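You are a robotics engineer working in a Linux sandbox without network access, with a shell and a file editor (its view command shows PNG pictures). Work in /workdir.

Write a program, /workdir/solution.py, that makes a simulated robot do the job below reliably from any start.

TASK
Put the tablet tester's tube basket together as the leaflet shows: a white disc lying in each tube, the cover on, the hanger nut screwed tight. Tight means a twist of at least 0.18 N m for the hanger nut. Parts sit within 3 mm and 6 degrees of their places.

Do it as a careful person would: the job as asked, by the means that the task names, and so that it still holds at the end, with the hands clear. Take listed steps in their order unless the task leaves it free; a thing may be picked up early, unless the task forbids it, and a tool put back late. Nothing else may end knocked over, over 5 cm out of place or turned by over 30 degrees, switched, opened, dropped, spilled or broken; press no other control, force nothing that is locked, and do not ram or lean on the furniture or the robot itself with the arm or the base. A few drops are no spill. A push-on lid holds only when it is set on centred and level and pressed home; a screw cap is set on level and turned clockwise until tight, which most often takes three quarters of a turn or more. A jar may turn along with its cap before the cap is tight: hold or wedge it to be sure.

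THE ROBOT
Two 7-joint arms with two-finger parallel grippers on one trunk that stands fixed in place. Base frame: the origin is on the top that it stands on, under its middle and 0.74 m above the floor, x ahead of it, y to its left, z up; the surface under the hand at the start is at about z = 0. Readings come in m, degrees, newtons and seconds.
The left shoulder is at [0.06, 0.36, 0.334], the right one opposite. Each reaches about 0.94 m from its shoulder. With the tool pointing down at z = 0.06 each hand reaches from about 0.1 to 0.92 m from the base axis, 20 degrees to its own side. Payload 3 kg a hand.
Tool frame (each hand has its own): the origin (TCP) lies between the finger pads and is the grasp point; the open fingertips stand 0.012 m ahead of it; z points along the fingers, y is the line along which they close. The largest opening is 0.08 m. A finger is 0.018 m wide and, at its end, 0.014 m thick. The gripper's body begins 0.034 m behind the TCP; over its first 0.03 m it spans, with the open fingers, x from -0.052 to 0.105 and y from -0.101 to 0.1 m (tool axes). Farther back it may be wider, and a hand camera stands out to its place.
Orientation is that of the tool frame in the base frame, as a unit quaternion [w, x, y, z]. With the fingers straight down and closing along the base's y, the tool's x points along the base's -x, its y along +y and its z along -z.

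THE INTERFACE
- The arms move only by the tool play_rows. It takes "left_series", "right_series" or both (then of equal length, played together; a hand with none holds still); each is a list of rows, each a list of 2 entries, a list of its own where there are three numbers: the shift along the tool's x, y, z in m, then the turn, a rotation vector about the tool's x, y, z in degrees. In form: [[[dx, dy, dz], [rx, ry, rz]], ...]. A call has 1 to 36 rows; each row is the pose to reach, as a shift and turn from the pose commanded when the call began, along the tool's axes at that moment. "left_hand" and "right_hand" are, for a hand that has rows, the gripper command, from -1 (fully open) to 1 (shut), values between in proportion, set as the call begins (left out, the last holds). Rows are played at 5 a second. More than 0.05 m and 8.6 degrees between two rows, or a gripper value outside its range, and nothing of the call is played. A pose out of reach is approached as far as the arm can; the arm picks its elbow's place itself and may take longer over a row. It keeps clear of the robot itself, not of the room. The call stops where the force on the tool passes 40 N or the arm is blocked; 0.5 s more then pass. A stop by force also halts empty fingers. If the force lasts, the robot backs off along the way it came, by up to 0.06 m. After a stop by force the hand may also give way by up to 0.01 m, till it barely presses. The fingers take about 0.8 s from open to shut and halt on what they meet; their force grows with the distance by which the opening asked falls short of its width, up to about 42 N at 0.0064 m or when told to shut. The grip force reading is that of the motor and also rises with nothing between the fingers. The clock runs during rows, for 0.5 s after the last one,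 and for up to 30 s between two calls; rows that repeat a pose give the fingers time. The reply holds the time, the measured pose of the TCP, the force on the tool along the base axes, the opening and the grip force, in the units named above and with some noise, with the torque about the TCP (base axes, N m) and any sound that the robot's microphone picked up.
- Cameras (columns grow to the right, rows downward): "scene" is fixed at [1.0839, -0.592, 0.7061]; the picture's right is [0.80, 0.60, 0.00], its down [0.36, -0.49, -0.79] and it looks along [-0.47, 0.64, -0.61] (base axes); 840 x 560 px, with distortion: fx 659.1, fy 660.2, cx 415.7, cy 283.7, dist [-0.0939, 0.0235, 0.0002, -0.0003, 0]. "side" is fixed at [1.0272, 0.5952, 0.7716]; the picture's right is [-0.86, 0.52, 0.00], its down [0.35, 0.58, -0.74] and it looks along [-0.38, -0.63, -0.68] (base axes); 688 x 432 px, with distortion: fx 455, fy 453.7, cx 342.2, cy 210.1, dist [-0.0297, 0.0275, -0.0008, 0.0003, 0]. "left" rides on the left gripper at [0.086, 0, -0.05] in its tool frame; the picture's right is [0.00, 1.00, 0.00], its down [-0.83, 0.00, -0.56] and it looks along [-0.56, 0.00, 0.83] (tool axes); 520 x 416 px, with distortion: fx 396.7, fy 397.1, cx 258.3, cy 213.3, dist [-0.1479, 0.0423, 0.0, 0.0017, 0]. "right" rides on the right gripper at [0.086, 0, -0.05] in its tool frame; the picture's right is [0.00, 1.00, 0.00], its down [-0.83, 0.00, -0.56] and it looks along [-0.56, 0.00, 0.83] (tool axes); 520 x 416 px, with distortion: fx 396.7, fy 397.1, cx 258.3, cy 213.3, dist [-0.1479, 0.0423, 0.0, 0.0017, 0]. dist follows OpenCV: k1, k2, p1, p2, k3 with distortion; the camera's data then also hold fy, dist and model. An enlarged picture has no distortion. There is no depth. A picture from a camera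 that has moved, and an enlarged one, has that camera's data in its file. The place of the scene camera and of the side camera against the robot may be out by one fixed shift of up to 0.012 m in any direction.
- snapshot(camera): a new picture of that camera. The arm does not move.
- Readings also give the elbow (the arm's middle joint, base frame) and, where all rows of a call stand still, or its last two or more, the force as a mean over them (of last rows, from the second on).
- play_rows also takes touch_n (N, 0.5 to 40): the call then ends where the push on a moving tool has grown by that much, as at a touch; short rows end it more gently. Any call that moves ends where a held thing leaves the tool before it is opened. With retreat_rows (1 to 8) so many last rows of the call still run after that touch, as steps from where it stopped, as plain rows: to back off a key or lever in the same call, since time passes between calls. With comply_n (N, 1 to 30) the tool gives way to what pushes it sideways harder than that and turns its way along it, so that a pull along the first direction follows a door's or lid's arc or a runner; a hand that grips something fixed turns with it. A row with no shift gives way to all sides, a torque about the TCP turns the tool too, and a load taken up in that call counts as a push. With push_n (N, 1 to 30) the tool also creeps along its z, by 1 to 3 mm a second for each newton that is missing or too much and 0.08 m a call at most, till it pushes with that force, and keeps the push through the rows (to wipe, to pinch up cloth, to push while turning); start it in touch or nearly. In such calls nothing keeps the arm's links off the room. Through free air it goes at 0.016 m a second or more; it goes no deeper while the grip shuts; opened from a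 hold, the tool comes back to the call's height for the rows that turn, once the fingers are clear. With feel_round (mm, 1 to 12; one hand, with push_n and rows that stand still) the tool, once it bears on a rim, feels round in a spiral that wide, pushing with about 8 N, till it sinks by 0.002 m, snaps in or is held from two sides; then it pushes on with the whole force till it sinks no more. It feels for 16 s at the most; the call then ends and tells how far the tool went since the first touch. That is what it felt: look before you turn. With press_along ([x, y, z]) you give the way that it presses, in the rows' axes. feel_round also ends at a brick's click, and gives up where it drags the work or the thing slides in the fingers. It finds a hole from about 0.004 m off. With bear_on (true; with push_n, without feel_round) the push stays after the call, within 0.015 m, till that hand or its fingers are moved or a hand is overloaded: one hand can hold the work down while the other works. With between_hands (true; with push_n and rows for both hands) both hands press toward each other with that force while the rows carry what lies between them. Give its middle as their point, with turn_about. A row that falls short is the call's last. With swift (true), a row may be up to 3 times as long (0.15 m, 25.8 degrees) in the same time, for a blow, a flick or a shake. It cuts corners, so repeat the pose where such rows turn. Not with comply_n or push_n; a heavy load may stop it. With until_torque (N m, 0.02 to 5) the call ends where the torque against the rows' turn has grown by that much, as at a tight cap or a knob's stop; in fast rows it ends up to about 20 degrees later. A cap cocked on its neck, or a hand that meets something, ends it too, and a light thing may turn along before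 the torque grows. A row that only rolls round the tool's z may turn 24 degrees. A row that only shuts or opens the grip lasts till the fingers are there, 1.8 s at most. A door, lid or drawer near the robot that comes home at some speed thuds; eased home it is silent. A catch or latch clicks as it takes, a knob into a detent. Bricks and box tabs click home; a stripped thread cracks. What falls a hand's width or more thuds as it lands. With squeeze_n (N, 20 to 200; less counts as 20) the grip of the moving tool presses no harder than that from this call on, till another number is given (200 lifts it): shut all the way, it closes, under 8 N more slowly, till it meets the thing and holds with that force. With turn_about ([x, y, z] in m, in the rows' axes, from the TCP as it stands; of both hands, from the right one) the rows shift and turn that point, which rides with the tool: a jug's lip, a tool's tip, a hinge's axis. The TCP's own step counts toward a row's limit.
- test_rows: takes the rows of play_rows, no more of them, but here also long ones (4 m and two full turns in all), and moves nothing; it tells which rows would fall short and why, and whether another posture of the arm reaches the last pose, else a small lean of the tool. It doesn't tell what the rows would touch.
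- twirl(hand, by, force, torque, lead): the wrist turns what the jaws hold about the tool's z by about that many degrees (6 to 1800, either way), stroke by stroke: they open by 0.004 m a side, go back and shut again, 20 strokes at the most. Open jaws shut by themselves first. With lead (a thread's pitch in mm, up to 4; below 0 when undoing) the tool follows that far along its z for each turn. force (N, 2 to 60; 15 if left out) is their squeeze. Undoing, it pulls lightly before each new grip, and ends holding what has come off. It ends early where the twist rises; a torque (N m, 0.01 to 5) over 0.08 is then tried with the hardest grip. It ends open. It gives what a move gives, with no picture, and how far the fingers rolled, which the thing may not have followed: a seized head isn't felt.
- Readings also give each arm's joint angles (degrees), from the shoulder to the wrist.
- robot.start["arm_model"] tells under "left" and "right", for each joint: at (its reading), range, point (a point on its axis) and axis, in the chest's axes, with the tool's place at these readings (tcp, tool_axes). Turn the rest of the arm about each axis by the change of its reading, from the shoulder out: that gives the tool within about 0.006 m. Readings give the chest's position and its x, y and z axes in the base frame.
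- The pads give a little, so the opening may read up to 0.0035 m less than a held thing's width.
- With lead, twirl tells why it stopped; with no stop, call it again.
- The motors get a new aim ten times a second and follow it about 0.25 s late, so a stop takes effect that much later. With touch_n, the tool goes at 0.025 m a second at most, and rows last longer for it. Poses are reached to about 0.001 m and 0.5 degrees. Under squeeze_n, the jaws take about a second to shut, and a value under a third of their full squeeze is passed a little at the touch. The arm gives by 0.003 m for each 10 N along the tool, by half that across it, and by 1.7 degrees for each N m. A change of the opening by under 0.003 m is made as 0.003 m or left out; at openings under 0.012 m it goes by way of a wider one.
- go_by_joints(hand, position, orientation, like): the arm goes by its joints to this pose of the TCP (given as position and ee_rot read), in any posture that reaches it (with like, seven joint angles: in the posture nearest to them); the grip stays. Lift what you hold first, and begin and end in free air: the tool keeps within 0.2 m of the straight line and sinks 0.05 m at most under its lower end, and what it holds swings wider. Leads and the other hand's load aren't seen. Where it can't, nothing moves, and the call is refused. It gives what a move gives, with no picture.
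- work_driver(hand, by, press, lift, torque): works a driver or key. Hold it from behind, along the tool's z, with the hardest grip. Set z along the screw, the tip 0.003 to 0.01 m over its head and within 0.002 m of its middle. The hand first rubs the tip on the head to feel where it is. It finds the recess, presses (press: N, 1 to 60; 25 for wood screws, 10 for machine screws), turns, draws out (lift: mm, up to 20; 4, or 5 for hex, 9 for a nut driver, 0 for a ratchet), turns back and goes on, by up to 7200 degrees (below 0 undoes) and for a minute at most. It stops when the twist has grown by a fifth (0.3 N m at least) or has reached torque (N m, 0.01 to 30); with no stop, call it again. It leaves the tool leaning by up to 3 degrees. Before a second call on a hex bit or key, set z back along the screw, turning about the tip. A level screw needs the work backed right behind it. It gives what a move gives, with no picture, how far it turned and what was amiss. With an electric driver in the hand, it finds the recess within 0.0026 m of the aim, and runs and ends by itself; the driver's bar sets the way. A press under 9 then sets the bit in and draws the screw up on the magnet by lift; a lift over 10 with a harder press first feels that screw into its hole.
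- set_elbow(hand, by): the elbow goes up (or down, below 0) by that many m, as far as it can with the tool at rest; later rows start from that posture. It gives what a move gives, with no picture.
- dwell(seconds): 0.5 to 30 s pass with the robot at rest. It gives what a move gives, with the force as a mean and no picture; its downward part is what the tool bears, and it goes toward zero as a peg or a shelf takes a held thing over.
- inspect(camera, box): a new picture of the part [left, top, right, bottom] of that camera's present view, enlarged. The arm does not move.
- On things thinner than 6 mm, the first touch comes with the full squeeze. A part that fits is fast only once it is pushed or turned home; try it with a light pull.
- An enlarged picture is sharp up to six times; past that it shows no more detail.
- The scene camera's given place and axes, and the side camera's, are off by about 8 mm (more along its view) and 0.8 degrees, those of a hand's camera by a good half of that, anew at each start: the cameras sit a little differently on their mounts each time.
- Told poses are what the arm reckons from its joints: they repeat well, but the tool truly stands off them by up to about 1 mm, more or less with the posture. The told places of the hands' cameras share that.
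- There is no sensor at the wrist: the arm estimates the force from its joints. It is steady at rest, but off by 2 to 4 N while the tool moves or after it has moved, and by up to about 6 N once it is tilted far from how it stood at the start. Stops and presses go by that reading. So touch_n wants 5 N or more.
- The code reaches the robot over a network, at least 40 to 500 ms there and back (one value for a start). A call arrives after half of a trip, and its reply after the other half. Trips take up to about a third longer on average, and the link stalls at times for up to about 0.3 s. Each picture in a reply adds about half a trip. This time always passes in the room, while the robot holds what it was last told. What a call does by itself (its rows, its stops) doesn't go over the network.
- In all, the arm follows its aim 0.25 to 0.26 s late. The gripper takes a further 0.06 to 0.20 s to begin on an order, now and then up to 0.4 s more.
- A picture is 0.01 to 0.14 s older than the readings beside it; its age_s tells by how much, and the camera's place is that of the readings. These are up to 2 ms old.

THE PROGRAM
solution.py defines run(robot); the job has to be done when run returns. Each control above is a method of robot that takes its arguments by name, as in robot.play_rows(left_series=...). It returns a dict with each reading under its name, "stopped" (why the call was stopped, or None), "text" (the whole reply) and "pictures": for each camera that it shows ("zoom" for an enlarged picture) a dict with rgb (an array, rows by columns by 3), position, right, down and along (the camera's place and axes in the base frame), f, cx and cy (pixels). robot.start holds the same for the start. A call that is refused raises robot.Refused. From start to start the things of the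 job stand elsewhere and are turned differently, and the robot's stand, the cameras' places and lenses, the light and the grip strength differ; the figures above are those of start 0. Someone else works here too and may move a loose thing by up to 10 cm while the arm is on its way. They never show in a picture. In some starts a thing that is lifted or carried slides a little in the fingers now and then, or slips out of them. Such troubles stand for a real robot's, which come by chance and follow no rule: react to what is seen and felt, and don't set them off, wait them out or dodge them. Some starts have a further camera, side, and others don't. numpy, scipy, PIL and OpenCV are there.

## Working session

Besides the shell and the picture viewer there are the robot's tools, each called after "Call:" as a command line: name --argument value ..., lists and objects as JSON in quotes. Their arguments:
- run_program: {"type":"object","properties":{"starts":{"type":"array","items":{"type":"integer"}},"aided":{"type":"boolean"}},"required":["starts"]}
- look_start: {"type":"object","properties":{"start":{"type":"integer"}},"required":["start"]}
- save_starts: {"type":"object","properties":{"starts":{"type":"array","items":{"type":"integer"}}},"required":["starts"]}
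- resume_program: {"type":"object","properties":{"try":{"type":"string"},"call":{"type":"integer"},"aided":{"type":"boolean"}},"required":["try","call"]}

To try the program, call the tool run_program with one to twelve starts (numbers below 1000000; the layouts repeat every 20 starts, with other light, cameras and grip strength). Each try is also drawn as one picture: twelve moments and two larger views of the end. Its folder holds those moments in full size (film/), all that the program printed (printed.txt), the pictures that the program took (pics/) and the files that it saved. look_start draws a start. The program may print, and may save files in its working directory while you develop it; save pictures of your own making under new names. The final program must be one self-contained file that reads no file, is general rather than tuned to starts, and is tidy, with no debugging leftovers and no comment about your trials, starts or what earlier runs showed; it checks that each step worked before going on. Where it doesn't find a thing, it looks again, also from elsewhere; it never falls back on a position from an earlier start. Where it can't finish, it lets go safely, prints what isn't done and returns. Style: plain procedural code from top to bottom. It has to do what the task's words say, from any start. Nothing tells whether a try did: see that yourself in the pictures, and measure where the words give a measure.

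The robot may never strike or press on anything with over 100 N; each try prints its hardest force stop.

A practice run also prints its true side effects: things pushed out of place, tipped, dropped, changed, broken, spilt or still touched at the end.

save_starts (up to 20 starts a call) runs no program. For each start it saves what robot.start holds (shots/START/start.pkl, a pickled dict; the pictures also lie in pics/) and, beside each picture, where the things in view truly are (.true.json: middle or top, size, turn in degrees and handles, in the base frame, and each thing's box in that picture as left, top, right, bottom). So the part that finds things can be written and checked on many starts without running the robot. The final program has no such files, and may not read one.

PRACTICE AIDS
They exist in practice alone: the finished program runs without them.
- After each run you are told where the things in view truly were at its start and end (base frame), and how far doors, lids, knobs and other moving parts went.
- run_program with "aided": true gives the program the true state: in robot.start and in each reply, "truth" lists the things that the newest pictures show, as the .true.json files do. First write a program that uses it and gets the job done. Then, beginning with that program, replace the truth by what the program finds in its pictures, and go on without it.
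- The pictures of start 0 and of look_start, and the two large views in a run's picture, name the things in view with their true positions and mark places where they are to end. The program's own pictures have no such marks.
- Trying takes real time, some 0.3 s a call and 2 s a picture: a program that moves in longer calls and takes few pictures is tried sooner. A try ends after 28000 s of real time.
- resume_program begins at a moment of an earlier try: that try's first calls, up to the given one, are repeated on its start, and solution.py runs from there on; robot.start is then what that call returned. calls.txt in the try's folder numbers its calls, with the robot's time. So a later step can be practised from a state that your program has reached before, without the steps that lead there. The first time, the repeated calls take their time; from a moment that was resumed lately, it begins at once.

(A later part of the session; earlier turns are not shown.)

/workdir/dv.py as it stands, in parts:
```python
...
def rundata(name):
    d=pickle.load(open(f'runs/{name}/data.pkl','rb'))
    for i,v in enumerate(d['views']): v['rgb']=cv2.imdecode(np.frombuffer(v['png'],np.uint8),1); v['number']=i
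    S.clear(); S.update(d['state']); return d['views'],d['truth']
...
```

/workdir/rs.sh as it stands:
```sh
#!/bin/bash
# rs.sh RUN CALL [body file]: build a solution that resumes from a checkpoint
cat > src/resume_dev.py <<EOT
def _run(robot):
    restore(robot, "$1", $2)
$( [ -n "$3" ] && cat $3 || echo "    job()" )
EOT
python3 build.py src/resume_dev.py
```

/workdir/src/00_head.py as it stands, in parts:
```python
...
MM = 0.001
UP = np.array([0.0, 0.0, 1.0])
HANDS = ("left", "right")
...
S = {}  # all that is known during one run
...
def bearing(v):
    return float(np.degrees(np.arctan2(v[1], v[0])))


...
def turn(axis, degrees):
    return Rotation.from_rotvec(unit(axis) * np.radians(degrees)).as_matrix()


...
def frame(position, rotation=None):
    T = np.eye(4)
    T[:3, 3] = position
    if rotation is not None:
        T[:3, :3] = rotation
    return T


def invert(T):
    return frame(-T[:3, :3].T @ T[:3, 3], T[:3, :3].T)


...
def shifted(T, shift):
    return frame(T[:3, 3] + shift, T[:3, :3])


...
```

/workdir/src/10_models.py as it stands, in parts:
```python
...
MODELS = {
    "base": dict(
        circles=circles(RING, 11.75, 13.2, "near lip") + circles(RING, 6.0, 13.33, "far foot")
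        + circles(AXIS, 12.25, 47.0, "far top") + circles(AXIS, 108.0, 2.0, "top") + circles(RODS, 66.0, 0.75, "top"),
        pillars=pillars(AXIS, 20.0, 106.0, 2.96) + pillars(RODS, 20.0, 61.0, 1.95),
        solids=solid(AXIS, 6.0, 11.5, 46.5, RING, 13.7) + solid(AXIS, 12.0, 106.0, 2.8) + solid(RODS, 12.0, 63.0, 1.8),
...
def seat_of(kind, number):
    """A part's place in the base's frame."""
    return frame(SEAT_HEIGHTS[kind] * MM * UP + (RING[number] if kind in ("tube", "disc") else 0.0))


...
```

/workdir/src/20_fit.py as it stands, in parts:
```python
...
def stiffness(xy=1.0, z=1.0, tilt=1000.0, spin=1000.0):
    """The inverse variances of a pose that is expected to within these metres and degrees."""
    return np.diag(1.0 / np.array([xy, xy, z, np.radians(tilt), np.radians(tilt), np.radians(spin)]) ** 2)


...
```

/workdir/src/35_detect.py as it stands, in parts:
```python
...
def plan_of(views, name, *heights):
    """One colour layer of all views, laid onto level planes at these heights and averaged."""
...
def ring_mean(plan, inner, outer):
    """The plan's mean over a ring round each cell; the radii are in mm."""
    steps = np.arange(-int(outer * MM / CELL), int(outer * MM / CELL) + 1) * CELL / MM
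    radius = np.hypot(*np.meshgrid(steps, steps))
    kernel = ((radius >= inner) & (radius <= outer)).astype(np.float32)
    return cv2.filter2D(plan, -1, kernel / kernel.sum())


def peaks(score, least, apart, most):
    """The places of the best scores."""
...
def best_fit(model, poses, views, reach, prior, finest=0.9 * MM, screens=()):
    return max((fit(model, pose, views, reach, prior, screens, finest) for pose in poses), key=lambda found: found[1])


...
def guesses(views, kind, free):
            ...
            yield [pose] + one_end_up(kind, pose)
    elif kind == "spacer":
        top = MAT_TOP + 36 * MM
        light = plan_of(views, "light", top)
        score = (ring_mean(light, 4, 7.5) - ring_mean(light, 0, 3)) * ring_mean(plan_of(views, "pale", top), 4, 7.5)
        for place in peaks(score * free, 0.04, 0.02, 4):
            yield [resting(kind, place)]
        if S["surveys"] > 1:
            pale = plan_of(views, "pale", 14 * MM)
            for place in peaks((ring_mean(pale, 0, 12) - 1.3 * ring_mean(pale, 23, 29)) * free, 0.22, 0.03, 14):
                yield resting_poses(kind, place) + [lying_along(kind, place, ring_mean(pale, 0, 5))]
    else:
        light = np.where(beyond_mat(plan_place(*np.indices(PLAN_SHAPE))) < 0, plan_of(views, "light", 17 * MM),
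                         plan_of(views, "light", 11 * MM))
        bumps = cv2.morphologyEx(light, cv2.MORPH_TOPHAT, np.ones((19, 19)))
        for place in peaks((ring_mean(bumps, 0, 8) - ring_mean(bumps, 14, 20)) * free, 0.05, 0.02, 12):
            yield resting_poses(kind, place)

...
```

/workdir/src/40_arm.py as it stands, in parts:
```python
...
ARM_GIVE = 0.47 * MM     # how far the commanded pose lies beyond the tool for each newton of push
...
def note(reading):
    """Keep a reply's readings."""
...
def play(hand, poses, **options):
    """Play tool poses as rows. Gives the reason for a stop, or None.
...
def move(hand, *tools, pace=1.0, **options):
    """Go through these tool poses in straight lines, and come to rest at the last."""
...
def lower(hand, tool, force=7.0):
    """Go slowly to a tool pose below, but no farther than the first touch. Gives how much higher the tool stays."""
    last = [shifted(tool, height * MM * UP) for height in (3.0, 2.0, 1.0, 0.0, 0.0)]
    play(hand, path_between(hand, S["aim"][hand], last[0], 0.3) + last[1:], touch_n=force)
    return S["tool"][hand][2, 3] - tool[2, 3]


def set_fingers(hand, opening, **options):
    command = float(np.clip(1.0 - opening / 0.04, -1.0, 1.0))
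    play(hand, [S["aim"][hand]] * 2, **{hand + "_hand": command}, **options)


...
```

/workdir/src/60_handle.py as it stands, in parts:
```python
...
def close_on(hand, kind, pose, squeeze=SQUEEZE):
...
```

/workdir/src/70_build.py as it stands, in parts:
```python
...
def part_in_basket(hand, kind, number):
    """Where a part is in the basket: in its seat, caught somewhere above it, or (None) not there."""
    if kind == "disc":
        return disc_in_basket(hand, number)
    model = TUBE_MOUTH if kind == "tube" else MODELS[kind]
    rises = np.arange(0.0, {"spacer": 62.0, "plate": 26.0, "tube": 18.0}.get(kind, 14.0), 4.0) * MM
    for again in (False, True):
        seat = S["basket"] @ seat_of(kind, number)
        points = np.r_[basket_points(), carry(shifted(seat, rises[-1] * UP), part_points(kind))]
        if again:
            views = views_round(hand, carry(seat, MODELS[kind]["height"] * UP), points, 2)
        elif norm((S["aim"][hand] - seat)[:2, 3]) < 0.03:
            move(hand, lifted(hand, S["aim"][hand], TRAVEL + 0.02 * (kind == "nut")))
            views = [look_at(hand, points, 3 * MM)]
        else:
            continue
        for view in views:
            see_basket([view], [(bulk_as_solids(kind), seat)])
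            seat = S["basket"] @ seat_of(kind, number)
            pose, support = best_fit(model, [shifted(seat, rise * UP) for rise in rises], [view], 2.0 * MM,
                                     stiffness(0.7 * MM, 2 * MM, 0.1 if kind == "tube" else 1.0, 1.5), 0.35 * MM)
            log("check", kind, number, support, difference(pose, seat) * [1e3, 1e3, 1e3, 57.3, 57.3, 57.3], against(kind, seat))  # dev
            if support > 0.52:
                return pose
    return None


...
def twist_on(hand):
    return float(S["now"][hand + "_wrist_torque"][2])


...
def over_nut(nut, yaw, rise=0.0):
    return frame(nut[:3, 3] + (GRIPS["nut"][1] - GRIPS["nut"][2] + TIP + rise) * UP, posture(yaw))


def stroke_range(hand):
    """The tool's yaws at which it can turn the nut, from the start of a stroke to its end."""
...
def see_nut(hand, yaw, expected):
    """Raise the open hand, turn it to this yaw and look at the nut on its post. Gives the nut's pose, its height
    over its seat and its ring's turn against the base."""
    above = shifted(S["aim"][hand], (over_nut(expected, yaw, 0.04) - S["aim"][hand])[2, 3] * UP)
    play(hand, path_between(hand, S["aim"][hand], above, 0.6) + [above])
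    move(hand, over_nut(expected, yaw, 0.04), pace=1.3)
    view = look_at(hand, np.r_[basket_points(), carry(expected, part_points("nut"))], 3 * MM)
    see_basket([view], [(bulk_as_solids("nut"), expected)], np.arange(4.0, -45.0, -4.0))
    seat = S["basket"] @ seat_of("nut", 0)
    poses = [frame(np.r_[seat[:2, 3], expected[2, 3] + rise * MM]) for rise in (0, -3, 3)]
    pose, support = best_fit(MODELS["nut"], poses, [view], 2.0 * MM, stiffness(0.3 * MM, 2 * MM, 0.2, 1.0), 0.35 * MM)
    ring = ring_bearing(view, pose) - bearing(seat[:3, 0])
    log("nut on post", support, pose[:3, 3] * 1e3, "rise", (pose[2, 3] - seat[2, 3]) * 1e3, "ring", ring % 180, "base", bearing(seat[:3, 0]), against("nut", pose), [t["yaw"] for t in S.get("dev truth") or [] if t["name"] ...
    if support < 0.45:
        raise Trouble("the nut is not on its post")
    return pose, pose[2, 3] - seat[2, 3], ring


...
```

View /workdir/v/a.png

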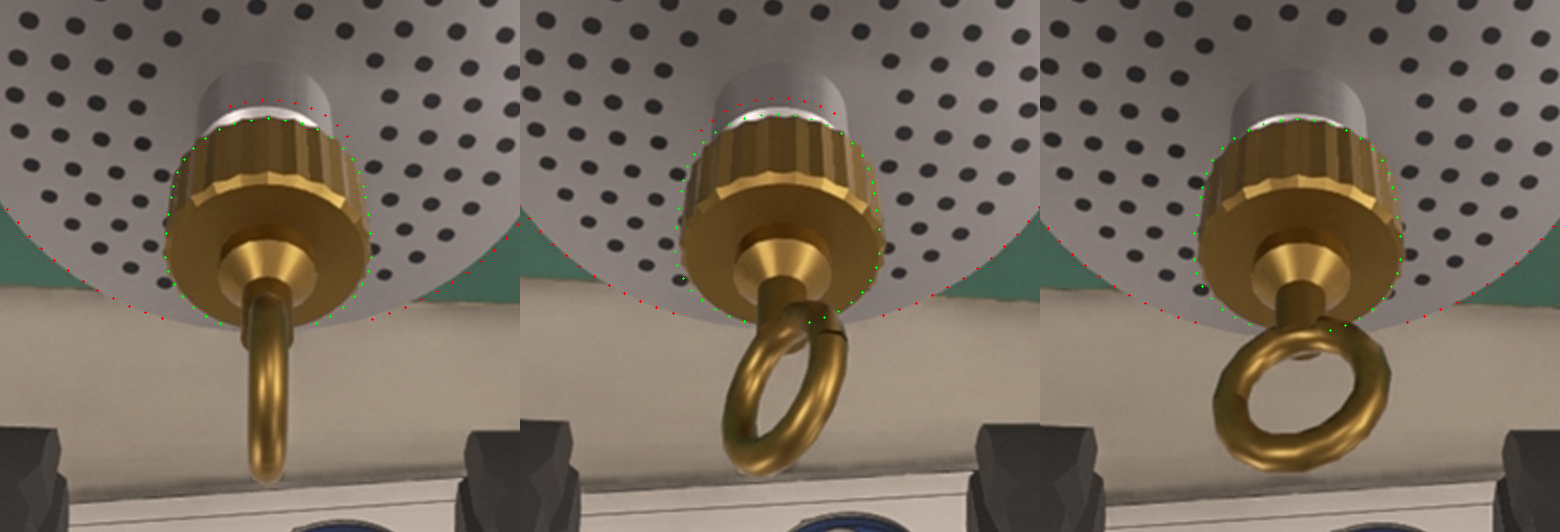

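```bash
cd /workdir && python3 - <<'EOF'
p='src/35_detect.py'; s=open(p).read()
def rep(a,b):
    global s
    assert s.count(a)==1,a
    s=s.replace(a,b)
rep('''            pale = plan_of(views, "pale", 14 * MM)
            for place in peaks((ring_mean(pale, 0, 12) - 1.3 * ring_mean(pale, 23, 29)) * free, 0.22, 0.03, 14):''',
'''            pale, inland = plan_of(views, "pale", 14 * MM), ring_mean(np.float32(S["table"]), 0, 18) > 0.98
            for place in peaks((ring_mean(pale, 0, 12) - 1.3 * ring_mean(pale, 23, 29)) * free * inland, 0.22, 0.03, 14):''')
open(p,'w').write(s)
EOF
(python3 t22.py 038_start92 038_start99 038_start90 036_start86 036_start84 036_start80 036_start93 > /tmp/a.txt & python3 - <<'EOF' > /tmp/b.txt
from dv import *
for run in ('038_start95','033_start65','033_start68','035_start70'):
    V,T=rundata(run); rows={0.35:[],0.6:[]}
    for v in V:
        fs=[f for f in v['fits'] if f['model']=='nut' and abs(f['prior'][0,0]**-0.5-0.0003)<1e-6]
        if len(fs)==3:
            for fin in rows:
                p,s=best_fit(MODELS['nut'],[f['start'] for f in fs],[v],2*MM,stiffness(0.3*MM if fin<0.4 else 0.5*MM,2*MM,0.2,1.0),fin*MM)
                rows[fin].append('%.2f/%.1f'%(s,p[2,3]*1e3-100))
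    for fin in rows: print(run[-2:],fin,' '.join(rows[fin]))
EOF
wait); cat /tmp/a.txt /tmp/b.txt
```

```text
start92 0.34 (673,-4) t90 bm-49 lf311 in0.69 out0.00
start92 0.45 (672,-4) t90 bm-50 lf311 in0.72 out0.00
start99 0.79 (628,-58) t0 bm-88 lf248 in0.17 out0.01
start90 0.64 (678,13) t0 bm-51 lf295 in0.13 out0.03
start86 0.68 (590,-35) t0 bm-138 lf222 in0.17 out0.00 | 0.32 (736,-69) t89 bm6 lf363 in0.30 out0.03
start84 0.69 (584,-53) t0 bm-129 lf211 in0.21 out0.01
start80 0.72 (581,-109) t0 bm-133 lf208 in0.19 out0.00
start93 0.76 (513,-112) t0 bm-118 lf187 in0.14 out0.00
95 0.35 0.65/13.3 0.71/12.8 0.60/12.2 0.60/11.4 0.30/11.5 0.58/11.0 0.63/10.3 0.68/9.9 0.73/9.5 0.62/8.7 0.67/8.0 0.70/7.7 0.63/7.7
95 0.6 0.94/13.1 0.95/12.6 0.98/11.9 0.94/11.2 0.95/10.7 0.95/10.9 0.96/10.4 0.93/10.0 0.98/9.2 0.95/8.4 0.95/7.7 0.94/7.8 0.95/7.4
65 0.35 0.74/12.6 0.62/12.4 0.55/11.3 0.58/10.8 0.60/10.5 0.56/9.7 0.70/9.4 0.64/8.4 0.72/8.0 0.65/7.3 0.65/7.0 0.74/7.1
65 0.6 0.90/12.3 0.95/12.3 0.94/11.5 0.86/11.0 0.95/10.3 0.93/10.0 0.96/9.3 0.94/8.5 0.91/8.1 0.97/7.2 0.93/6.8 0.92/6.7
68 0.35 0.36/12.0 0.68/10.8 0.91/10.3 0.95/9.6 0.60/9.3 0.89/8.3 0.91/7.8 0.86/7.4 0.91/6.7 0.85/6.1 0.81/5.5 0.91/5.4 0.90/4.8
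68 0.6 0.92/12.1 0.92/10.8 0.99/10.0 0.97/9.4 0.95/9.1 0.95/8.2 0.95/7.6 0.98/7.1 0.97/6.6 0.95/5.8 0.93/5.5 0.95/5.6 0.94/5.0
70 0.35 0.74/12.0 0.62/11.3 0.60/11.0 0.57/10.1 0.65/9.5 0.70/9.2 0.73/8.6 0.90/8.1 0.84/7.6 0.69/6.6 0.66/6.4 0.89/6.5
70 0.6 0.95/12.2 0.91/11.4 0.94/11.0 0.92/10.4 0.92/9.7 0.94/8.8 0.97/8.2 0.98/7.7 0.93/7.0 0.95/6.8 0.97/6.5 0.94/6.1
```

```bash
cd /workdir && python3 - <<'EOF'
p='src/70_build.py'; s=open(p).read()
def rep(a,b):
    global s
    assert s.count(a)==1,a
    s=s.replace(a,b)
rep('''stiffness(0.3 * MM, 2 * MM, 0.2, 1.0), 0.35 * MM)
    ring =''','''stiffness(0.5 * MM, 2 * MM, 0.2, 1.0), 0.6 * MM)
    ring =''')
rep('''    rises = np.arange(0.0, {"spacer": 62.0,''','''    prior, finest = stiffness(0.7 * MM, 2 * MM, 0.1 if kind == "tube" else 1.0, 1.5), (0.6 if kind == "nut" else 0.35) * MM
    rises = np.arange(0.0, {"spacer": 62.0,''')
rep('''[view], 2.0 * MM,
                                     stiffness(0.7 * MM, 2 * MM, 0.1 if kind == "tube" else 1.0, 1.5), 0.35 * MM)''','''[view], 2.0 * MM, prior, finest)''')
open(p,'w').write(s)
EOF
cat > src/b2.txt <<'EOF'
    note(robot.dwell(seconds=0.5)); S["aim"] = dict(S["tool"])
    hand = min(HANDS, key=lambda h: abs(S["tool"][h][1, 3]))
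    S["basket"] = frame([0.56745, -0.01705, S["basket"][2, 3]], turn(UP, 93.91))
    yaws = stroke_range(hand)
    nut = S["basket"] @ seat_of("nut", 0)
    def rd(): return "%.2f/%.0f/%.1f" % (twist_on(hand), S["now"][hand + "_ft_force"][2], S["tool"][hand][2, 3] * 1e3)
    for rep, (y0, step) in enumerate([(yaws[-1], -210), (yaws[-1], -100)] + [(yaws[0], 40)] * 6 + [(yaws[0], 72)] * 5):
        nut, gap, ring = see_nut(hand, y0, nut)
        out = ["ring %.1f base %.1f" % (ring % 180, bearing(S["basket"][:3, 0]))]
        move(hand, over_nut(nut, y0, 4 * MM), pace=0.6)
        lower(hand, over_nut(nut, y0, -6 * MM), 6.0)
        close_on(hand, "nut", nut, 30.0 if step > 0 else 42.0)
        out.append("closed " + rd())
        start = S["aim"][hand]
        axis = frame((start @ S["held"][hand]["in hand"])[:3, 3])
        angles = np.r_[0.0, np.linspace(0.0, step, int(np.ceil(abs(step) / 8.0)) + 1)]
        play(hand, [axis @ frame([0, 0, 0], turn(UP, -a)) @ invert(axis) @ start for a in angles], push_n=27.0)
        out.append("end " + rd())
        S["aim"][hand] = shifted(S["tool"][hand], -ARM_GIVE * 27 * UP)
        if rep % 2:
            note(robot.dwell(seconds=0.5)); out.append("dwell " + rd())
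        S["held"][hand] = None
        set_fingers(hand, 0.04); out.append("open " + rd())
        note(robot.dwell(seconds=0.5)); out.append("dwell " + rd())
        S["aim"][hand] = S["tool"][hand]
        print(step, " ".join(out))
        nut[:2, 3] = S["basket"][:2, 3] = S["tool"][hand][:2, 3]
EOF
./rs.sh 036_start80 567 src/b2.txt
```

```text
2299 lines
```

Call:
resume_program --try "036_start80" --call 661

```text
start 80: the program ran to its end; ended at 1857 s after 150 calls; force stops 0; side effects: wb hanger is still touched; picture: runs/039_start80/film.png
truly, at the start (base frame, m): basket base middle [0.566, -0.021, 0.063], turned 91.0 degrees; basket spacer middle [0.582, -0.109, 0.027], turned -110.0 degrees; basket guide plate middle [0.716, 0.104, 0.019], turned -139.0 degrees; basket tube middle [0.396, -0.332, 0.012], turned -89.0 degrees; basket disc middle [0.635, 0.369, 0.01], turned 1.0 degrees; basket tube middle [0.639, -0.19, 0.048], turned -39.0 degrees; basket disc middle [0.704, -0.039, 0.014], turned -147.0 degrees; basket tube middle [0.457, -0.206, 0.048], turned 75.0 degrees; basket disc middle [0.651, 0.288, 0.014], turned -35.0 degrees; basket tube middle [0.607, -0.322, 0.048], turned 50.0 degrees; basket disc middle [0.563, 0.208, 0.014], turned 15.0 degrees; basket tube middle [0.721, -0.273, 0.048], turned 7.0 degrees; basket disc middle [0.71, 0.226, 0.014], turned 56.0 degrees; basket tube middle [0.708, -0.155, 0.048], turned 109.0 degrees; basket disc middle [0.464, 0.247, 0.014], turned -143.0 degrees; basket cover middle [0.524, 0.1, 0.016], turned 86.0 degrees
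truly, at the end (base frame, m): basket base middle [0.558, 0.008, 0.063], turned 53.0 degrees; basket spacer middle [0.558, 0.008, 0.04], turned -147.0 degrees; basket guide plate middle [0.558, 0.008, 0.068], turned 173.0 degrees; basket tube middle [0.588, 0.004, 0.054], turned -103.0 degrees; basket disc middle [0.589, 0.004, 0.02], turned -77.0 degrees; basket disc middle [0.571, -0.021, 0.02], turned 178.0 degrees; basket tube middle [0.527, 0.011, 0.054], turned 67.0 degrees; basket tube middle [0.576, 0.033, 0.054], turned 21.0 degrees; basket disc middle [0.539, -0.018, 0.02], turned -37.0 degrees; basket tube middle [0.57, -0.021, 0.054], turned -104.0 degrees; basket tube middle [0.539, -0.017, 0.054], turned -170.0 degrees; basket cover middle [0.558, 0.008, 0.1], turned 46.0 degrees; hanger nut middle [0.558, 0.008, 0.129], turned 12.0 degrees; basket kit board middle [0.587, -0.019, 0.01], turned 91.0 degrees; basket leaflet middle [0.287, 0.058, 0.133], turned 86.0 degrees
-210 ring 149.1 base 93.9 closed 0.03/2/117.0 end 0.04/25/117.6 open 0.04/1/117.7 dwell 0.04/1/117.7
-100 ring 171.5 base 100.0 closed 0.04/8/117.9 end 0.06/26/117.8 dwell 0.04/26/117.8 open 0.05/1/117.9 dwell 0.05/1/117.9
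40 ring 91.0 base 101.0 closed 0.03/2/117.9 end 0.05/28/117.9 open 0.03/2/118.1 dwell 0.03/2/118.1
40 ring 54.9 base 101.1 closed 0.08/2/117.8 end 0.11/27/117.6 dwell 0.07/26/117.6 open 0.07/0/117.7 dwell 0.07/0/117.7
40 ring 13.1 base 100.9 closed 0.04/2/117.7 end 0.04/26/117.8 open 0.04/0/117.9 dwell 0.03/0/117.9
40 ring 163.2 base 100.8 closed 0.03/2/117.6 end 0.07/27/117.5 dwell 0.02/26/117.4 open 0.05/1/117.4 dwell 0.05/1/117.4
40 ring 122.4 base 101.1 closed -0.01/1/117.9 end -0.02/27/117.6 open -0.03/0/117.7 dwell -0.03/0/117.7
40 ring 83.7 base 100.8 closed 0.04/2/117.5 end -0.10/28/117.4 dwell -0.11/28/117.3 open -0.07/1/117.4 dwell -0.07/1/117.4
72 ring 35.4 base 101.1 closed 0.17/2/117.4 end 0.39/26/117.1 open 0.05/1/117.4 dwell 0.05/1/117.4
72 ring 156.1 base 100.4 closed 0.06/2/117.3 end 0.29/25/117.0 dwell 0.07/25/117.0 open -0.08/1/117.4 dwell -0.08/1/117.4
72 ring 146.4 base 89.1 closed -0.04/1/117.2 end 0.29/28/117.3 open -0.05/1/117.4 dwell -0.06/1/117.4
72 ring 145.5 base 78.0 closed 0.01/2/117.4 end 0.27/28/116.9 dwell 0.14/29/116.9 open -0.03/1/117.2 dwell -0.03/2/117.2
72 ring 143.4 base 65.1 closed 0.05/2/117.4 end 0.51/26/116.9 open 0.07/2/117.3 dwell 0.08/2/117.3
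```

```bash
cd /workdir && sed -n 95,112p runs/039_start80/log.txt | cut -c1-260; sed -n 100,112p runs/039_start80/calls.txt
```

```text
100 226.6 s play_rows
101 227.1 s inspect
102 230.0 s play_rows
103 230.4 s inspect
104 232.5 s play_rows
105 234.4 s play_rows
106 236.1 s play_rows
107 242.1 s play_rows
108 242.5 s inspect
109 244.1 s play_rows
110 244.5 s inspect
111 246.1 s play_rows
112 248.8 s play_rows
```

```bash
cd /workdir && ls && cat src/70_build.py
```

```text
all_truth.txt
bench.py
build.py
cal.pkl
dat.py
dims.py
dry.py
dv.py
furn.pkl
furn.py
gr.py
heldset.py
layouts.pkl
lg.sh
mont.py
nuts.pkl
other.pkl
pics
rs.sh
runs
shots
sm.sh
solution.py
src
src_bak_0130
src_bak_0240
src_bak_0330
src_bak_0520
start0
t.py
t1.py
t10.py
t11.py
t12.py
t13.py
t14.py
t15.py
t17.py
t18.py
t19.py
t2.py
t20.py
t21.py
t22.py
t3.py
t4.py
t5.py
t6.py
t7.py
t8.py
t9.py
tr.sh
v
vis.py


# ---------------------------------------------------------------- putting the basket together

# The heights of a part's foot over the base's at which its aim is checked on the way down.
CHECK_HEIGHTS = {"spacer": (128, 112), "plate": (128, 112), "tube": (128, 90, 60), "disc": (128, 88),
                 "cover": (128, 112), "nut": (128, 112)}
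# Less high than this over its seat, a disc is in its tube's mouth and the nut is on the post, not on top of them.
DEEP_ENOUGH = {"disc": 76.0 * MM, "nut": 7.6 * MM}


def basket_points():
    circle = 47 * MM * heading(30.0 * np.arange(12))
    heights = (0.05, 0.085) if has("tube") else (0.005, 0.055) if has("plate") else (0.005, 0.015)
    return carry(S["basket"], np.r_[circle + heights[0] * UP, circle + heights[1] * UP, [0.11 * UP]])


def bulk_as_solids(kind):
    """Solids that take in all that a part may hide."""
    sizes = [] if kind == "tube" else bulk_of(kind)
    return [(0.0, 0.0, foot - MM, top + MM, radius + 1.5 * MM, (), 0.0) for radius, foot, top in sizes]


def see_basket(views, screens=(), spins=(0.0,)):
    """Find the basket again; it stands loose on the mat."""
    start, model, prior = level(S["basket"], S["basket"][2, 3]), basket_model(), stiffness(3 * MM, 0.5 * MM, 0.1, 2.0)
    pose, support = best_fit(model, [spun(start, spin) for spin in spins], views, 2.5 * MM, prior, 0.35 * MM, screens)
    if support < 0.52:
        poses = [shifted(spun(start, spin), step) for spin in {*spins, -8.0, -4.0, 4.0, 8.0} for step in SCATTER]
        pose = best_fit(model, [pose] + poses, views, 3.5 * MM, prior, screens=screens)[0]
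        pose, support = fit(model, pose, views, 1.5 * MM, prior, screens)
    log("basket", support, "change", difference(pose, start) * [1e3, 1e3, 1e3, 57.3, 57.3, 57.3])  # dev
    if support < 0.35:
        raise Trouble("the basket is not where it was")
    S["basket"] = pose


def see_seat(kind, number, view, screens):
    """Where the part has to enter. The plate and the tubes have some play, so their own edges decide."""
    host = {"tube": ("plate", 0), "disc": ("tube", number)}.get(kind)
    if host is None:
        return S["basket"] @ seat_of(kind, number)
    start = S["basket"] @ seat_of(*host)
    model = TUBE_MOUTH if kind == "disc" else MODELS["plate"]
    pose, support = fit(model, start, [view], 0.9 * MM, stiffness(0.7 * MM, 0.1 * MM, 0.05, 1.0), screens)
    log("seat", support, "change", difference(pose, start) * [1e3, 1e3, 1e3, 57.3, 57.3, 57.3])  # dev
    return (pose if support > 0.3 else start) @ invert(seat_of(*host)) @ seat_of(kind, number)


def basket_cylinders():
    """What the fingers have to keep clear of inside the basket."""
    found = [(S["basket"], 5 * MM, 0.0, 107 * MM)] + [(S["basket"] @ frame(rod), 3 * MM, 0.0, 66 * MM) for rod in RODS]
    return found + [(S["basket"] @ seat_of(kind, number), *size) for kind, number in S["fitted"] for size in bulk_of(kind)]


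def tool_over(seat, in_hand, spin, rise):
    """The tool pose that has the held part so far over its seat, with the tool turned by spin against the seat."""
    straight = swing(in_hand[:3, 2], -UP)
    rotation = seat[:3, :3] @ posture(spin) @ straight
    return frame(carry(seat, rise * UP) - rotation @ in_hand[:3, 3], rotation)


def spin_for_plate(in_hand, near):
    """The tool's turn against the seat, nearest to this one, at which the plate's small holes are over the rods."""
    return near - wrap(bearing((tool_over(np.eye(4), in_hand, near, 0.0) @ in_hand)[:3, 0]), 120.0)


def lowest_rise(hand, seat, spin, cylinders):
    """How far over its seat the part is when the hand can go no lower, or None where it can't get near."""
    held = S["held"][hand]
    opening = GRIPS[held["kind"]][0] + 7 * MM
    least = {"spacer": 20.0, "disc": 70.0}.get(held["kind"], 0.0)
    for rise in (least + np.arange(0.0, 14.0, 0.5)) * MM:
        if min(hand_room(tool_over(seat, held["in hand"], spin, rise), opening, cylinders)) > 0:
            return rise
    return None


def plan_entry(hand, kind, number):
    """The turn of the tool that lets the part be taken lowest."""
    seat, in_hand = S["basket"] @ seat_of(kind, number), S["held"][hand]["in hand"]
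    cylinders, options = basket_cylinders() + obstacles(basket=False), []
    spins = [spin_for_plate(in_hand, near) for near in (0, 120, 240)] if kind == "plate" else range(0, 360, 15)
    for spin in spins:
        tools = [tool_over(seat, in_hand, spin, (height - SEAT_HEIGHTS[kind]) * MM) for height in (140.0, 85.0)]
        rise = lowest_rise(hand, seat, spin, cylinders) if all(arm_fits(hand, tool) for tool in tools) else None
        if rise is not None:
            pads = hand_room(tool_over(seat, in_hand, spin, rise), GRIPS[kind][0] + 7 * MM, cylinders)[0]
            ahead = angles_of(hand, tools[0])[0] / 40 if kind == "nut" else 0.0
            options.append((rise / MM + effort_to(hand, tools[0]) - min(pads, 4 * MM) / MM - ahead, spin))
    if not options:
        raise Trouble(f"the {hand} hand can't get over the basket")
    return min(options)[1]


def askew(held):
    return angle_between(held["in hand"][:3, 2], -UP) > 6.0


def aim(hand, kind, number, spin, heights):
    """Bring the held part down to just over its entry, steering by the camera. Gives its seat and the tool's turn."""
    held, seat = S["held"][hand], None
    for stage, rise in enumerate((np.array(heights) - SEAT_HEIGHTS[kind]) * MM):
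        if stage:
            move(hand, tool_over(seat, held["in hand"], spin, rise), pace=0.5, touch_n=8.0)
        for _ in range(3):
            view = whole = look_at(hand, np.r_[basket_points(), held_points(hand)], 3 * MM)
            if kind == "disc" and stage:
                view = look_at(hand, np.r_[held_points(hand), held_points(hand) - 0.015 * UP])
            see_held(hand, view)
            screens = [(bulk_as_solids(kind), view["tool"] @ held["in hand"])]
            see_basket([whole], screens)
            seat = see_seat(kind, number, view, screens)
            if askew(held):
                return seat, spin
            spin = spin_for_plate(held["in hand"], spin) if kind == "plate" else spin
            tool = tool_over(seat, held["in hand"], spin, rise)
            miss = difference(view["tool"] @ held["in hand"], tool @ held["in hand"])
            log("aim", kind, number, rise * 1e3, "miss", miss * [1e3, 1e3, 1e3, 57.3, 57.3, 57.3], "yaw", angles_of(hand, tool)[0])  # dev
            move(hand, tool, pace=0.5)
            if norm(miss[:2]) < 1.5 * MM and norm(miss[3:]) < np.radians(1.5):
                break
    return seat, spin


def enter(hand, kind, number):
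    """Lower the held part into its place, as far as the fingers can follow it. Where it catches, aim again.
    Gives whether it went in."""
    held, spin, heights = S["held"][hand], plan_entry(hand, kind, number), CHECK_HEIGHTS[kind]
    over = lambda seat, height: tool_over(seat, held["in hand"], spin, (height - SEAT_HEIGHTS[kind]) * MM)
    travel(hand, over(S["basket"] @ seat_of(kind, number), heights[0]))
    for _ in range(3):
        seat, spin = aim(hand, kind, number, spin, heights)
        rise = None if askew(held) else lowest_rise(hand, seat, spin, basket_cylinders())
        if rise is None:
            return False
        short = lower(hand, tool_over(seat, held["in hand"], spin, rise + 0.3 * MM))
        log("enter", kind, number, "rise", rise * 1e3, "short", short * 1e3, S["now"][hand + "_ft_force"])  # dev
        check_grip(hand)
        if kind in ("disc", "nut"):
            see_held(hand, look_at(hand, held_points(hand)))
            pose = S["tool"][hand] @ held["in hand"]
            log("foot", (pose[2, 3] - seat[2, 3]) * 1e3, tilt_of(pose))  # dev
            if pose[2, 3] - seat[2, 3] < DEEP_ENOUGH[kind] and tilt_of(pose) < 4.0:
                return True
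        elif short < 1.8 * MM:
            return True
        heights = heights[-1:]
        move(hand, shifted(S["aim"][hand], (over(seat, heights[0]) - S["aim"][hand])[2, 3] * UP), pace=0.4)
    return False


def view_from_above(hand, place, turned):
    """A picture of the basket from straight over a place, with the hand turned by about so much from how it is."""
    yaw = angles_of(hand, S["aim"][hand])[0] + turned
    for more in (0, 30, -30, 60, -60, 90, -90, 135, -135, 180):
        tool = viewpoint(hand, place, yaw + more, 18.0, 0.30, 16.0)
        if arm_fits(hand, tool):
            travel(hand, tool)
            return look_at(hand, basket_points(), 3 * MM)
    raise Trouble(f"the {hand} hand can't look into the tubes")


def disc_in_basket(hand, number):
    """Where a tube's disc is: flat on its bottom, stuck in its mouth, or (None) neither."""
    for turned in (0.0, 50.0):
        see_basket([view_from_above(hand, (S["basket"] @ seat_of("disc", number))[:3, 3], turned)])
        seat = S["basket"] @ seat_of("disc", number)
        mouth = carry(seat, 78 * MM * UP)
        view = look_at(hand, [seat[:3, 3], mouth], 26 * MM)
        on_top, backing = see_disc(view, [shifted(seat, MODELS["tube"]["height"] * UP)], 18 * MM)
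        if backing > 0.6 and on_top[2, 3] > mouth[2] - 12 * MM:
            return on_top
        prior = stiffness(1.0 * MM, 0.3 * MM, 0.5, 5.0)
        support = fit(DISC_FACE, find_holes(view, seat, 2 * MM), [view], 0.6 * MM, prior, finest=0.25 * MM)[1]
        log("disc at bottom", number, support, "on top", backing, on_top[2, 3] * 1e3, against("disc", seat))  # dev
        if support > 0.42:
            return seat
        leanings = [unit(UP + slope * heading(yaw)) for slope in (0.4, 0.8, 1.3) for yaw in range(0, 360, 30)]
        pose, support = see_disc(view, [resting("disc", mouth, axis, mouth[2]) for axis in leanings], 5 * MM)
        log("disc in mouth", number, support, tilt_of(pose), against("disc", pose))  # dev
        if support > 0.6:
            return pose
    return None


def part_in_basket(hand, kind, number):
    """Where a part is in the basket: in its seat, caught somewhere above it, or (None) not there."""
    if kind == "disc":
        return disc_in_basket(hand, number)
    model = TUBE_MOUTH if kind == "tube" else MODELS[kind]
    prior, finest = stiffness(0.7 * MM, 2 * MM, 0.1 if kind == "tube" else 1.0, 1.5), (0.6 if kind == "nut" else 0.35) * MM
    rises = np.arange(0.0, {"spacer": 62.0, "plate": 26.0, "tube": 18.0}.get(kind, 14.0), 4.0) * MM
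    for again in (False, True):
        seat = S["basket"] @ seat_of(kind, number)
        points = np.r_[basket_points(), carry(shifted(seat, rises[-1] * UP), part_points(kind))]
        if again:
            views = views_round(hand, carry(seat, MODELS[kind]["height"] * UP), points, 2)
        elif norm((S["aim"][hand] - seat)[:2, 3]) < 0.03:
            move(hand, lifted(hand, S["aim"][hand], TRAVEL + 0.02 * (kind == "nut")))
            views = [look_at(hand, points, 3 * MM)]
        else:
            continue
        for view in views:
            see_basket([view], [(bulk_as_solids(kind), seat)])
            seat = S["basket"] @ seat_of(kind, number)
            pose, support = best_fit(model, [shifted(seat, rise * UP) for rise in rises], [view], 2.0 * MM, prior, finest)
            log("check", kind, number, support, difference(pose, seat) * [1e3, 1e3, 1e3, 57.3, 57.3, 57.3], against(kind, seat))  # dev
            if support > 0.52:
                return pose
    return None


def take_back(hand, kind, pose):
    """Grip a part that sticks above its seat, and draw it up."""
    (width, top, depth), options = GRIPS[kind], []
    cylinders, opening = basket_cylinders() + obstacles(basket=False), width + 7 * MM
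    leaning = tilt_of(pose) > 8.0
    spot = middle_of(kind, pose) if leaning else carry(pose, (top - depth) * UP)
    for yaw in bearing(pose[:3, 2]) + (np.array([0, 180, 12, -12, 168, 192]) if leaning else np.arange(0, 360, 15)):
        for higher in np.arange(0.0, 4.0, 0.5):
            tool = frame(spot + (TIP + higher * MM) * UP, posture(yaw))
            if min(hand_room(tool, opening, cylinders)) > 0 and arm_fits(hand, tool):
                options.append((higher + effort_to(hand, tool) + leaning * abs(wrap(yaw - bearing(pose[:3, 2]), 180)), tool))
                break
    if not options:
        raise Trouble(f"the {kind} sticks where the {hand} hand can't get at it")
    tool = min(options, key=lambda option: option[0])[1]
    travel(hand, shifted(tool, 0.02 * UP), **{hand + "_hand": 1.0 - opening / 0.04})
    lower(hand, tool)
    close_on(hand, kind, pose)
    move(hand, lifted(hand, S["aim"][hand], TRAVEL), pace=0.4)
    see_held(hand, look_at(hand, held_points(hand)))


def check_place(hand, kind, number):
    """Look at a part's place in the basket. A part that is home is noted, one that sticks is taken back.
    Gives whether there was one."""
    pose = part_in_basket(hand, kind, number)
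    if pose is None:
        return False
    if pose[2, 3] - (S["basket"] @ seat_of(kind, number))[2, 3] < (DEEP_ENOUGH["nut"] if kind == "nut" else 2.5 * MM):
        S["fitted"] = [step for step in STEPS if step in S["fitted"] or step == (kind, number)]
    else:
        take_back(hand, kind, pose)
    return True


# ---------------------------------------------------------------- the nut

TIGHT = 0.18                                             # N m
SEATED = 0.35                                            # N m, at which a stroke that runs the nut down ends
LAST_GRIPS = ((30.0, 27.0), (40.0, 29.0), (40.0, 30.0))  # the squeeze and the push (N) of the strokes that tighten it


def twist_on(hand):
    return float(S["now"][hand + "_wrist_torque"][2])


def stroke(hand, degrees, push, **limit):
    """Turn the gripped nut clockwise, bearing down on it so that the basket can't turn along.
    Gives how far the hand turned, and the twist that was read at the end."""
    start = S["aim"][hand]
    axis = frame((start @ S["held"][hand]["in hand"])[:3, 3])
    angles = np.r_[0.0, np.linspace(0.0, degrees, int(np.ceil(degrees / 8.0)) + 1)]
    stopped = play(hand, [axis @ frame([0, 0, 0], turn(UP, -angle)) @ invert(axis) @ start for angle in angles],
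                   push_n=push, **limit)
    log("stroke", bool(stopped), angles_of(hand, start)[0] - angles_of(hand, S["tool"][hand])[0], start[:3, 3] * 1e3, S["tool"][hand][:3, 3] * 1e3, S["now"][hand + "_ft_force"], S["now"][hand + "_wrist_torque"][2], opening_of(hand) * 1e3)  # dev
    twist = twist_on(hand)
    if not stopped:
        S["aim"][hand] = shifted(S["tool"][hand], -ARM_GIVE * push * UP)
        play(hand, [S["tool"][hand]] * 3)
    check_grip(hand)
    return angles_of(hand, start)[0] - angles_of(hand, S["tool"][hand])[0], twist


def over_nut(nut, yaw, rise=0.0):
    return frame(nut[:3, 3] + (GRIPS["nut"][1] - GRIPS["nut"][2] + TIP + rise) * UP, posture(yaw))


def stroke_range(hand):
    """The tool's yaws at which it can turn the nut, from the start of a stroke to its end."""
    seat, runs = S["basket"] @ seat_of("nut", 0), [[]]
    for yaw in azimuth(hand, seat[:3, 3]) - 45.0 * SIDE[hand] + np.arange(108.0, -109.0, -12.0):
        tool = over_nut(seat, yaw)
        if hand_room(tool, 0.04, obstacles(basket=False))[1] > 5 * MM and arm_fits(hand, tool):
            runs[-1].append(yaw)
        else:
            runs.append([])
    return max(runs, key=len)


def start_thread(hand):
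    """Give the nut, which has just been set on the post, a first turn so that it stays there."""
    S["nut tried"] = True
    yaw = angles_of(hand, S["aim"][hand])[0]
    set_fingers(hand, 0.0, squeeze_n=HARD_SQUEEZE)
    stroke(hand, np.clip(yaw - min(stroke_range(hand), default=yaw), 24.0, 200.0), 12.0, until_torque=SEATED)


def ring_bearing(view, nut):
    """Which way the nut's ring stands, from the outline of its brass."""
    yaws, angles = np.arange(0.0, 180.0, 1.5), np.radians(np.arange(-50.0, 231.0, 10.0))[None, :, None]
    points = nut[:3, 3] + 35 * MM * UP + 7.4 * MM * (heading(yaws)[:, None] * np.cos(angles) + UP * np.sin(angles))
    along = UP * np.cos(angles) - heading(yaws)[:, None] * np.sin(angles)
    across, brass = unit(np.cross(along, points - camera_of(view)[:3, 3])), edge_image(view, 1.0, True)[..., 0]
    shows = sum(sign * sample(brass, project(view, points + offset * MM * across)[0]).mean(axis=1)
                for offset, sign in ((-2.7, -1), (-1.3, 1), (1.3, 1), (2.7, -1)))
    return yaws[ndimage.gaussian_filter1d(shows, 2.0, mode="wrap").argmax()]


def see_nut(hand, yaw, expected):
    """Raise the open hand, turn it to this yaw and look at the nut on its post. Gives the nut's pose, its height
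    over its seat and its ring's turn against the base."""
    above = shifted(S["aim"][hand], (over_nut(expected, yaw, 0.04) - S["aim"][hand])[2, 3] * UP)
    play(hand, path_between(hand, S["aim"][hand], above, 0.6) + [above])
    move(hand, over_nut(expected, yaw, 0.04), pace=1.3)
    view = look_at(hand, np.r_[basket_points(), carry(expected, part_points("nut"))], 3 * MM)
    see_basket([view], [(bulk_as_solids("nut"), expected)], np.arange(4.0, -45.0, -4.0))
    seat = S["basket"] @ seat_of("nut", 0)
    poses = [frame(np.r_[seat[:2, 3], expected[2, 3] + rise * MM]) for rise in (0, -3, 3)]
    pose, support = best_fit(MODELS["nut"], poses, [view], 2.0 * MM, stiffness(0.5 * MM, 2 * MM, 0.2, 1.0), 0.6 * MM)
    ring = ring_bearing(view, pose) - bearing(seat[:3, 0])
    log("nut on post", support, pose[:3, 3] * 1e3, "rise", (pose[2, 3] - seat[2, 3]) * 1e3, "ring", ring % 180, "base", bearing(seat[:3, 0]), against("nut", pose), [t["yaw"] for t in S.get("dev truth") or [] if t["name"][-3:] in ("ase", "nut")])  # dev
    if support < 0.45:
        raise Trouble("the nut is not on its post")
    return pose, pose[2, 3] - seat[2, 3], ring


def turn_nut(hand, nut, yaw, degrees, squeeze, push, **limit):
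    """One stroke: down till the palm rests on the ring, so that the push can't slide the fingers; grip, turn, let go.
    Gives how far the hand turned and the twist at the end. The twist's zero drifts while the arm moves, so it is
    read when the fingers have opened."""
    move(hand, over_nut(nut, yaw, 4 * MM), pace=0.6)
    lower(hand, over_nut(nut, yaw, -6 * MM), 6.0)
    try:
        close_on(hand, "nut", nut, squeeze)
        turned, twist = stroke(hand, degrees, push, **limit)
        nut[:2, 3] = S["basket"][:2, 3] = S["tool"][hand][:2, 3]
    finally:
        S["held"][hand] = None
        set_fingers(hand, GRIPS["nut"][0] + 14 * MM)
    return turned, twist - twist_on(hand)


def screw_tight():
    """Screw the nut down, stroke by stroke, till it is on its seat and no longer follows the hand. Gives the twist that
    it then stands; a harder grip is tried while that is too little."""
    hand = max(hands_for(dict(pose=S["basket"])), key=lambda hand: len(stroke_range(hand)))
    yaws = stroke_range(hand)
    if len(yaws) < 7:
        raise Trouble("no hand has room to turn the nut")
    nut, whole = shifted(S["basket"] @ seat_of("nut", 0), 3 * MM * UP), yaws[0] - yaws[-1]
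    travel(hand, over_nut(nut, yaws[0], 0.04), **{hand + "_hand": 1.0 - (GRIPS["nut"][0] + 14 * MM) / 0.04})
    nut, gap, ring = see_nut(hand, yaws[0], nut)
    last, twists = False, []
    for _ in range(int(3600 / whole) + 10):
        if last:
            turned, twist = turn_nut(hand, nut, yaws[0], 72.0, *LAST_GRIPS[len(twists)])
        else:
            turned, twist = turn_nut(hand, nut, yaws[0], whole, HARD_SQUEEZE, 20.0, until_torque=SEATED)
        before = ring
        nut, gap, ring = see_nut(hand, yaws[0], nut)
        lags = abs(wrap(turned - (before - ring), 180.0)) > 27.0
        log("lag", wrap(turned - (before - ring), 180.0), last, "twist", twist)  # dev
        if last and lags:
            if gap > 1.5 * MM:
                raise Trouble("the nut jams above its seat")
            twists.append(twist)
            if twist > TIGHT + 0.03 or len(twists) == len(LAST_GRIPS):
                return max(twists)
        last = lags or (twist > TIGHT / 2 if last else turned < whole - 5.0 and gap < 1.5 * MM)
    raise Trouble("the nut does not get tight")
```

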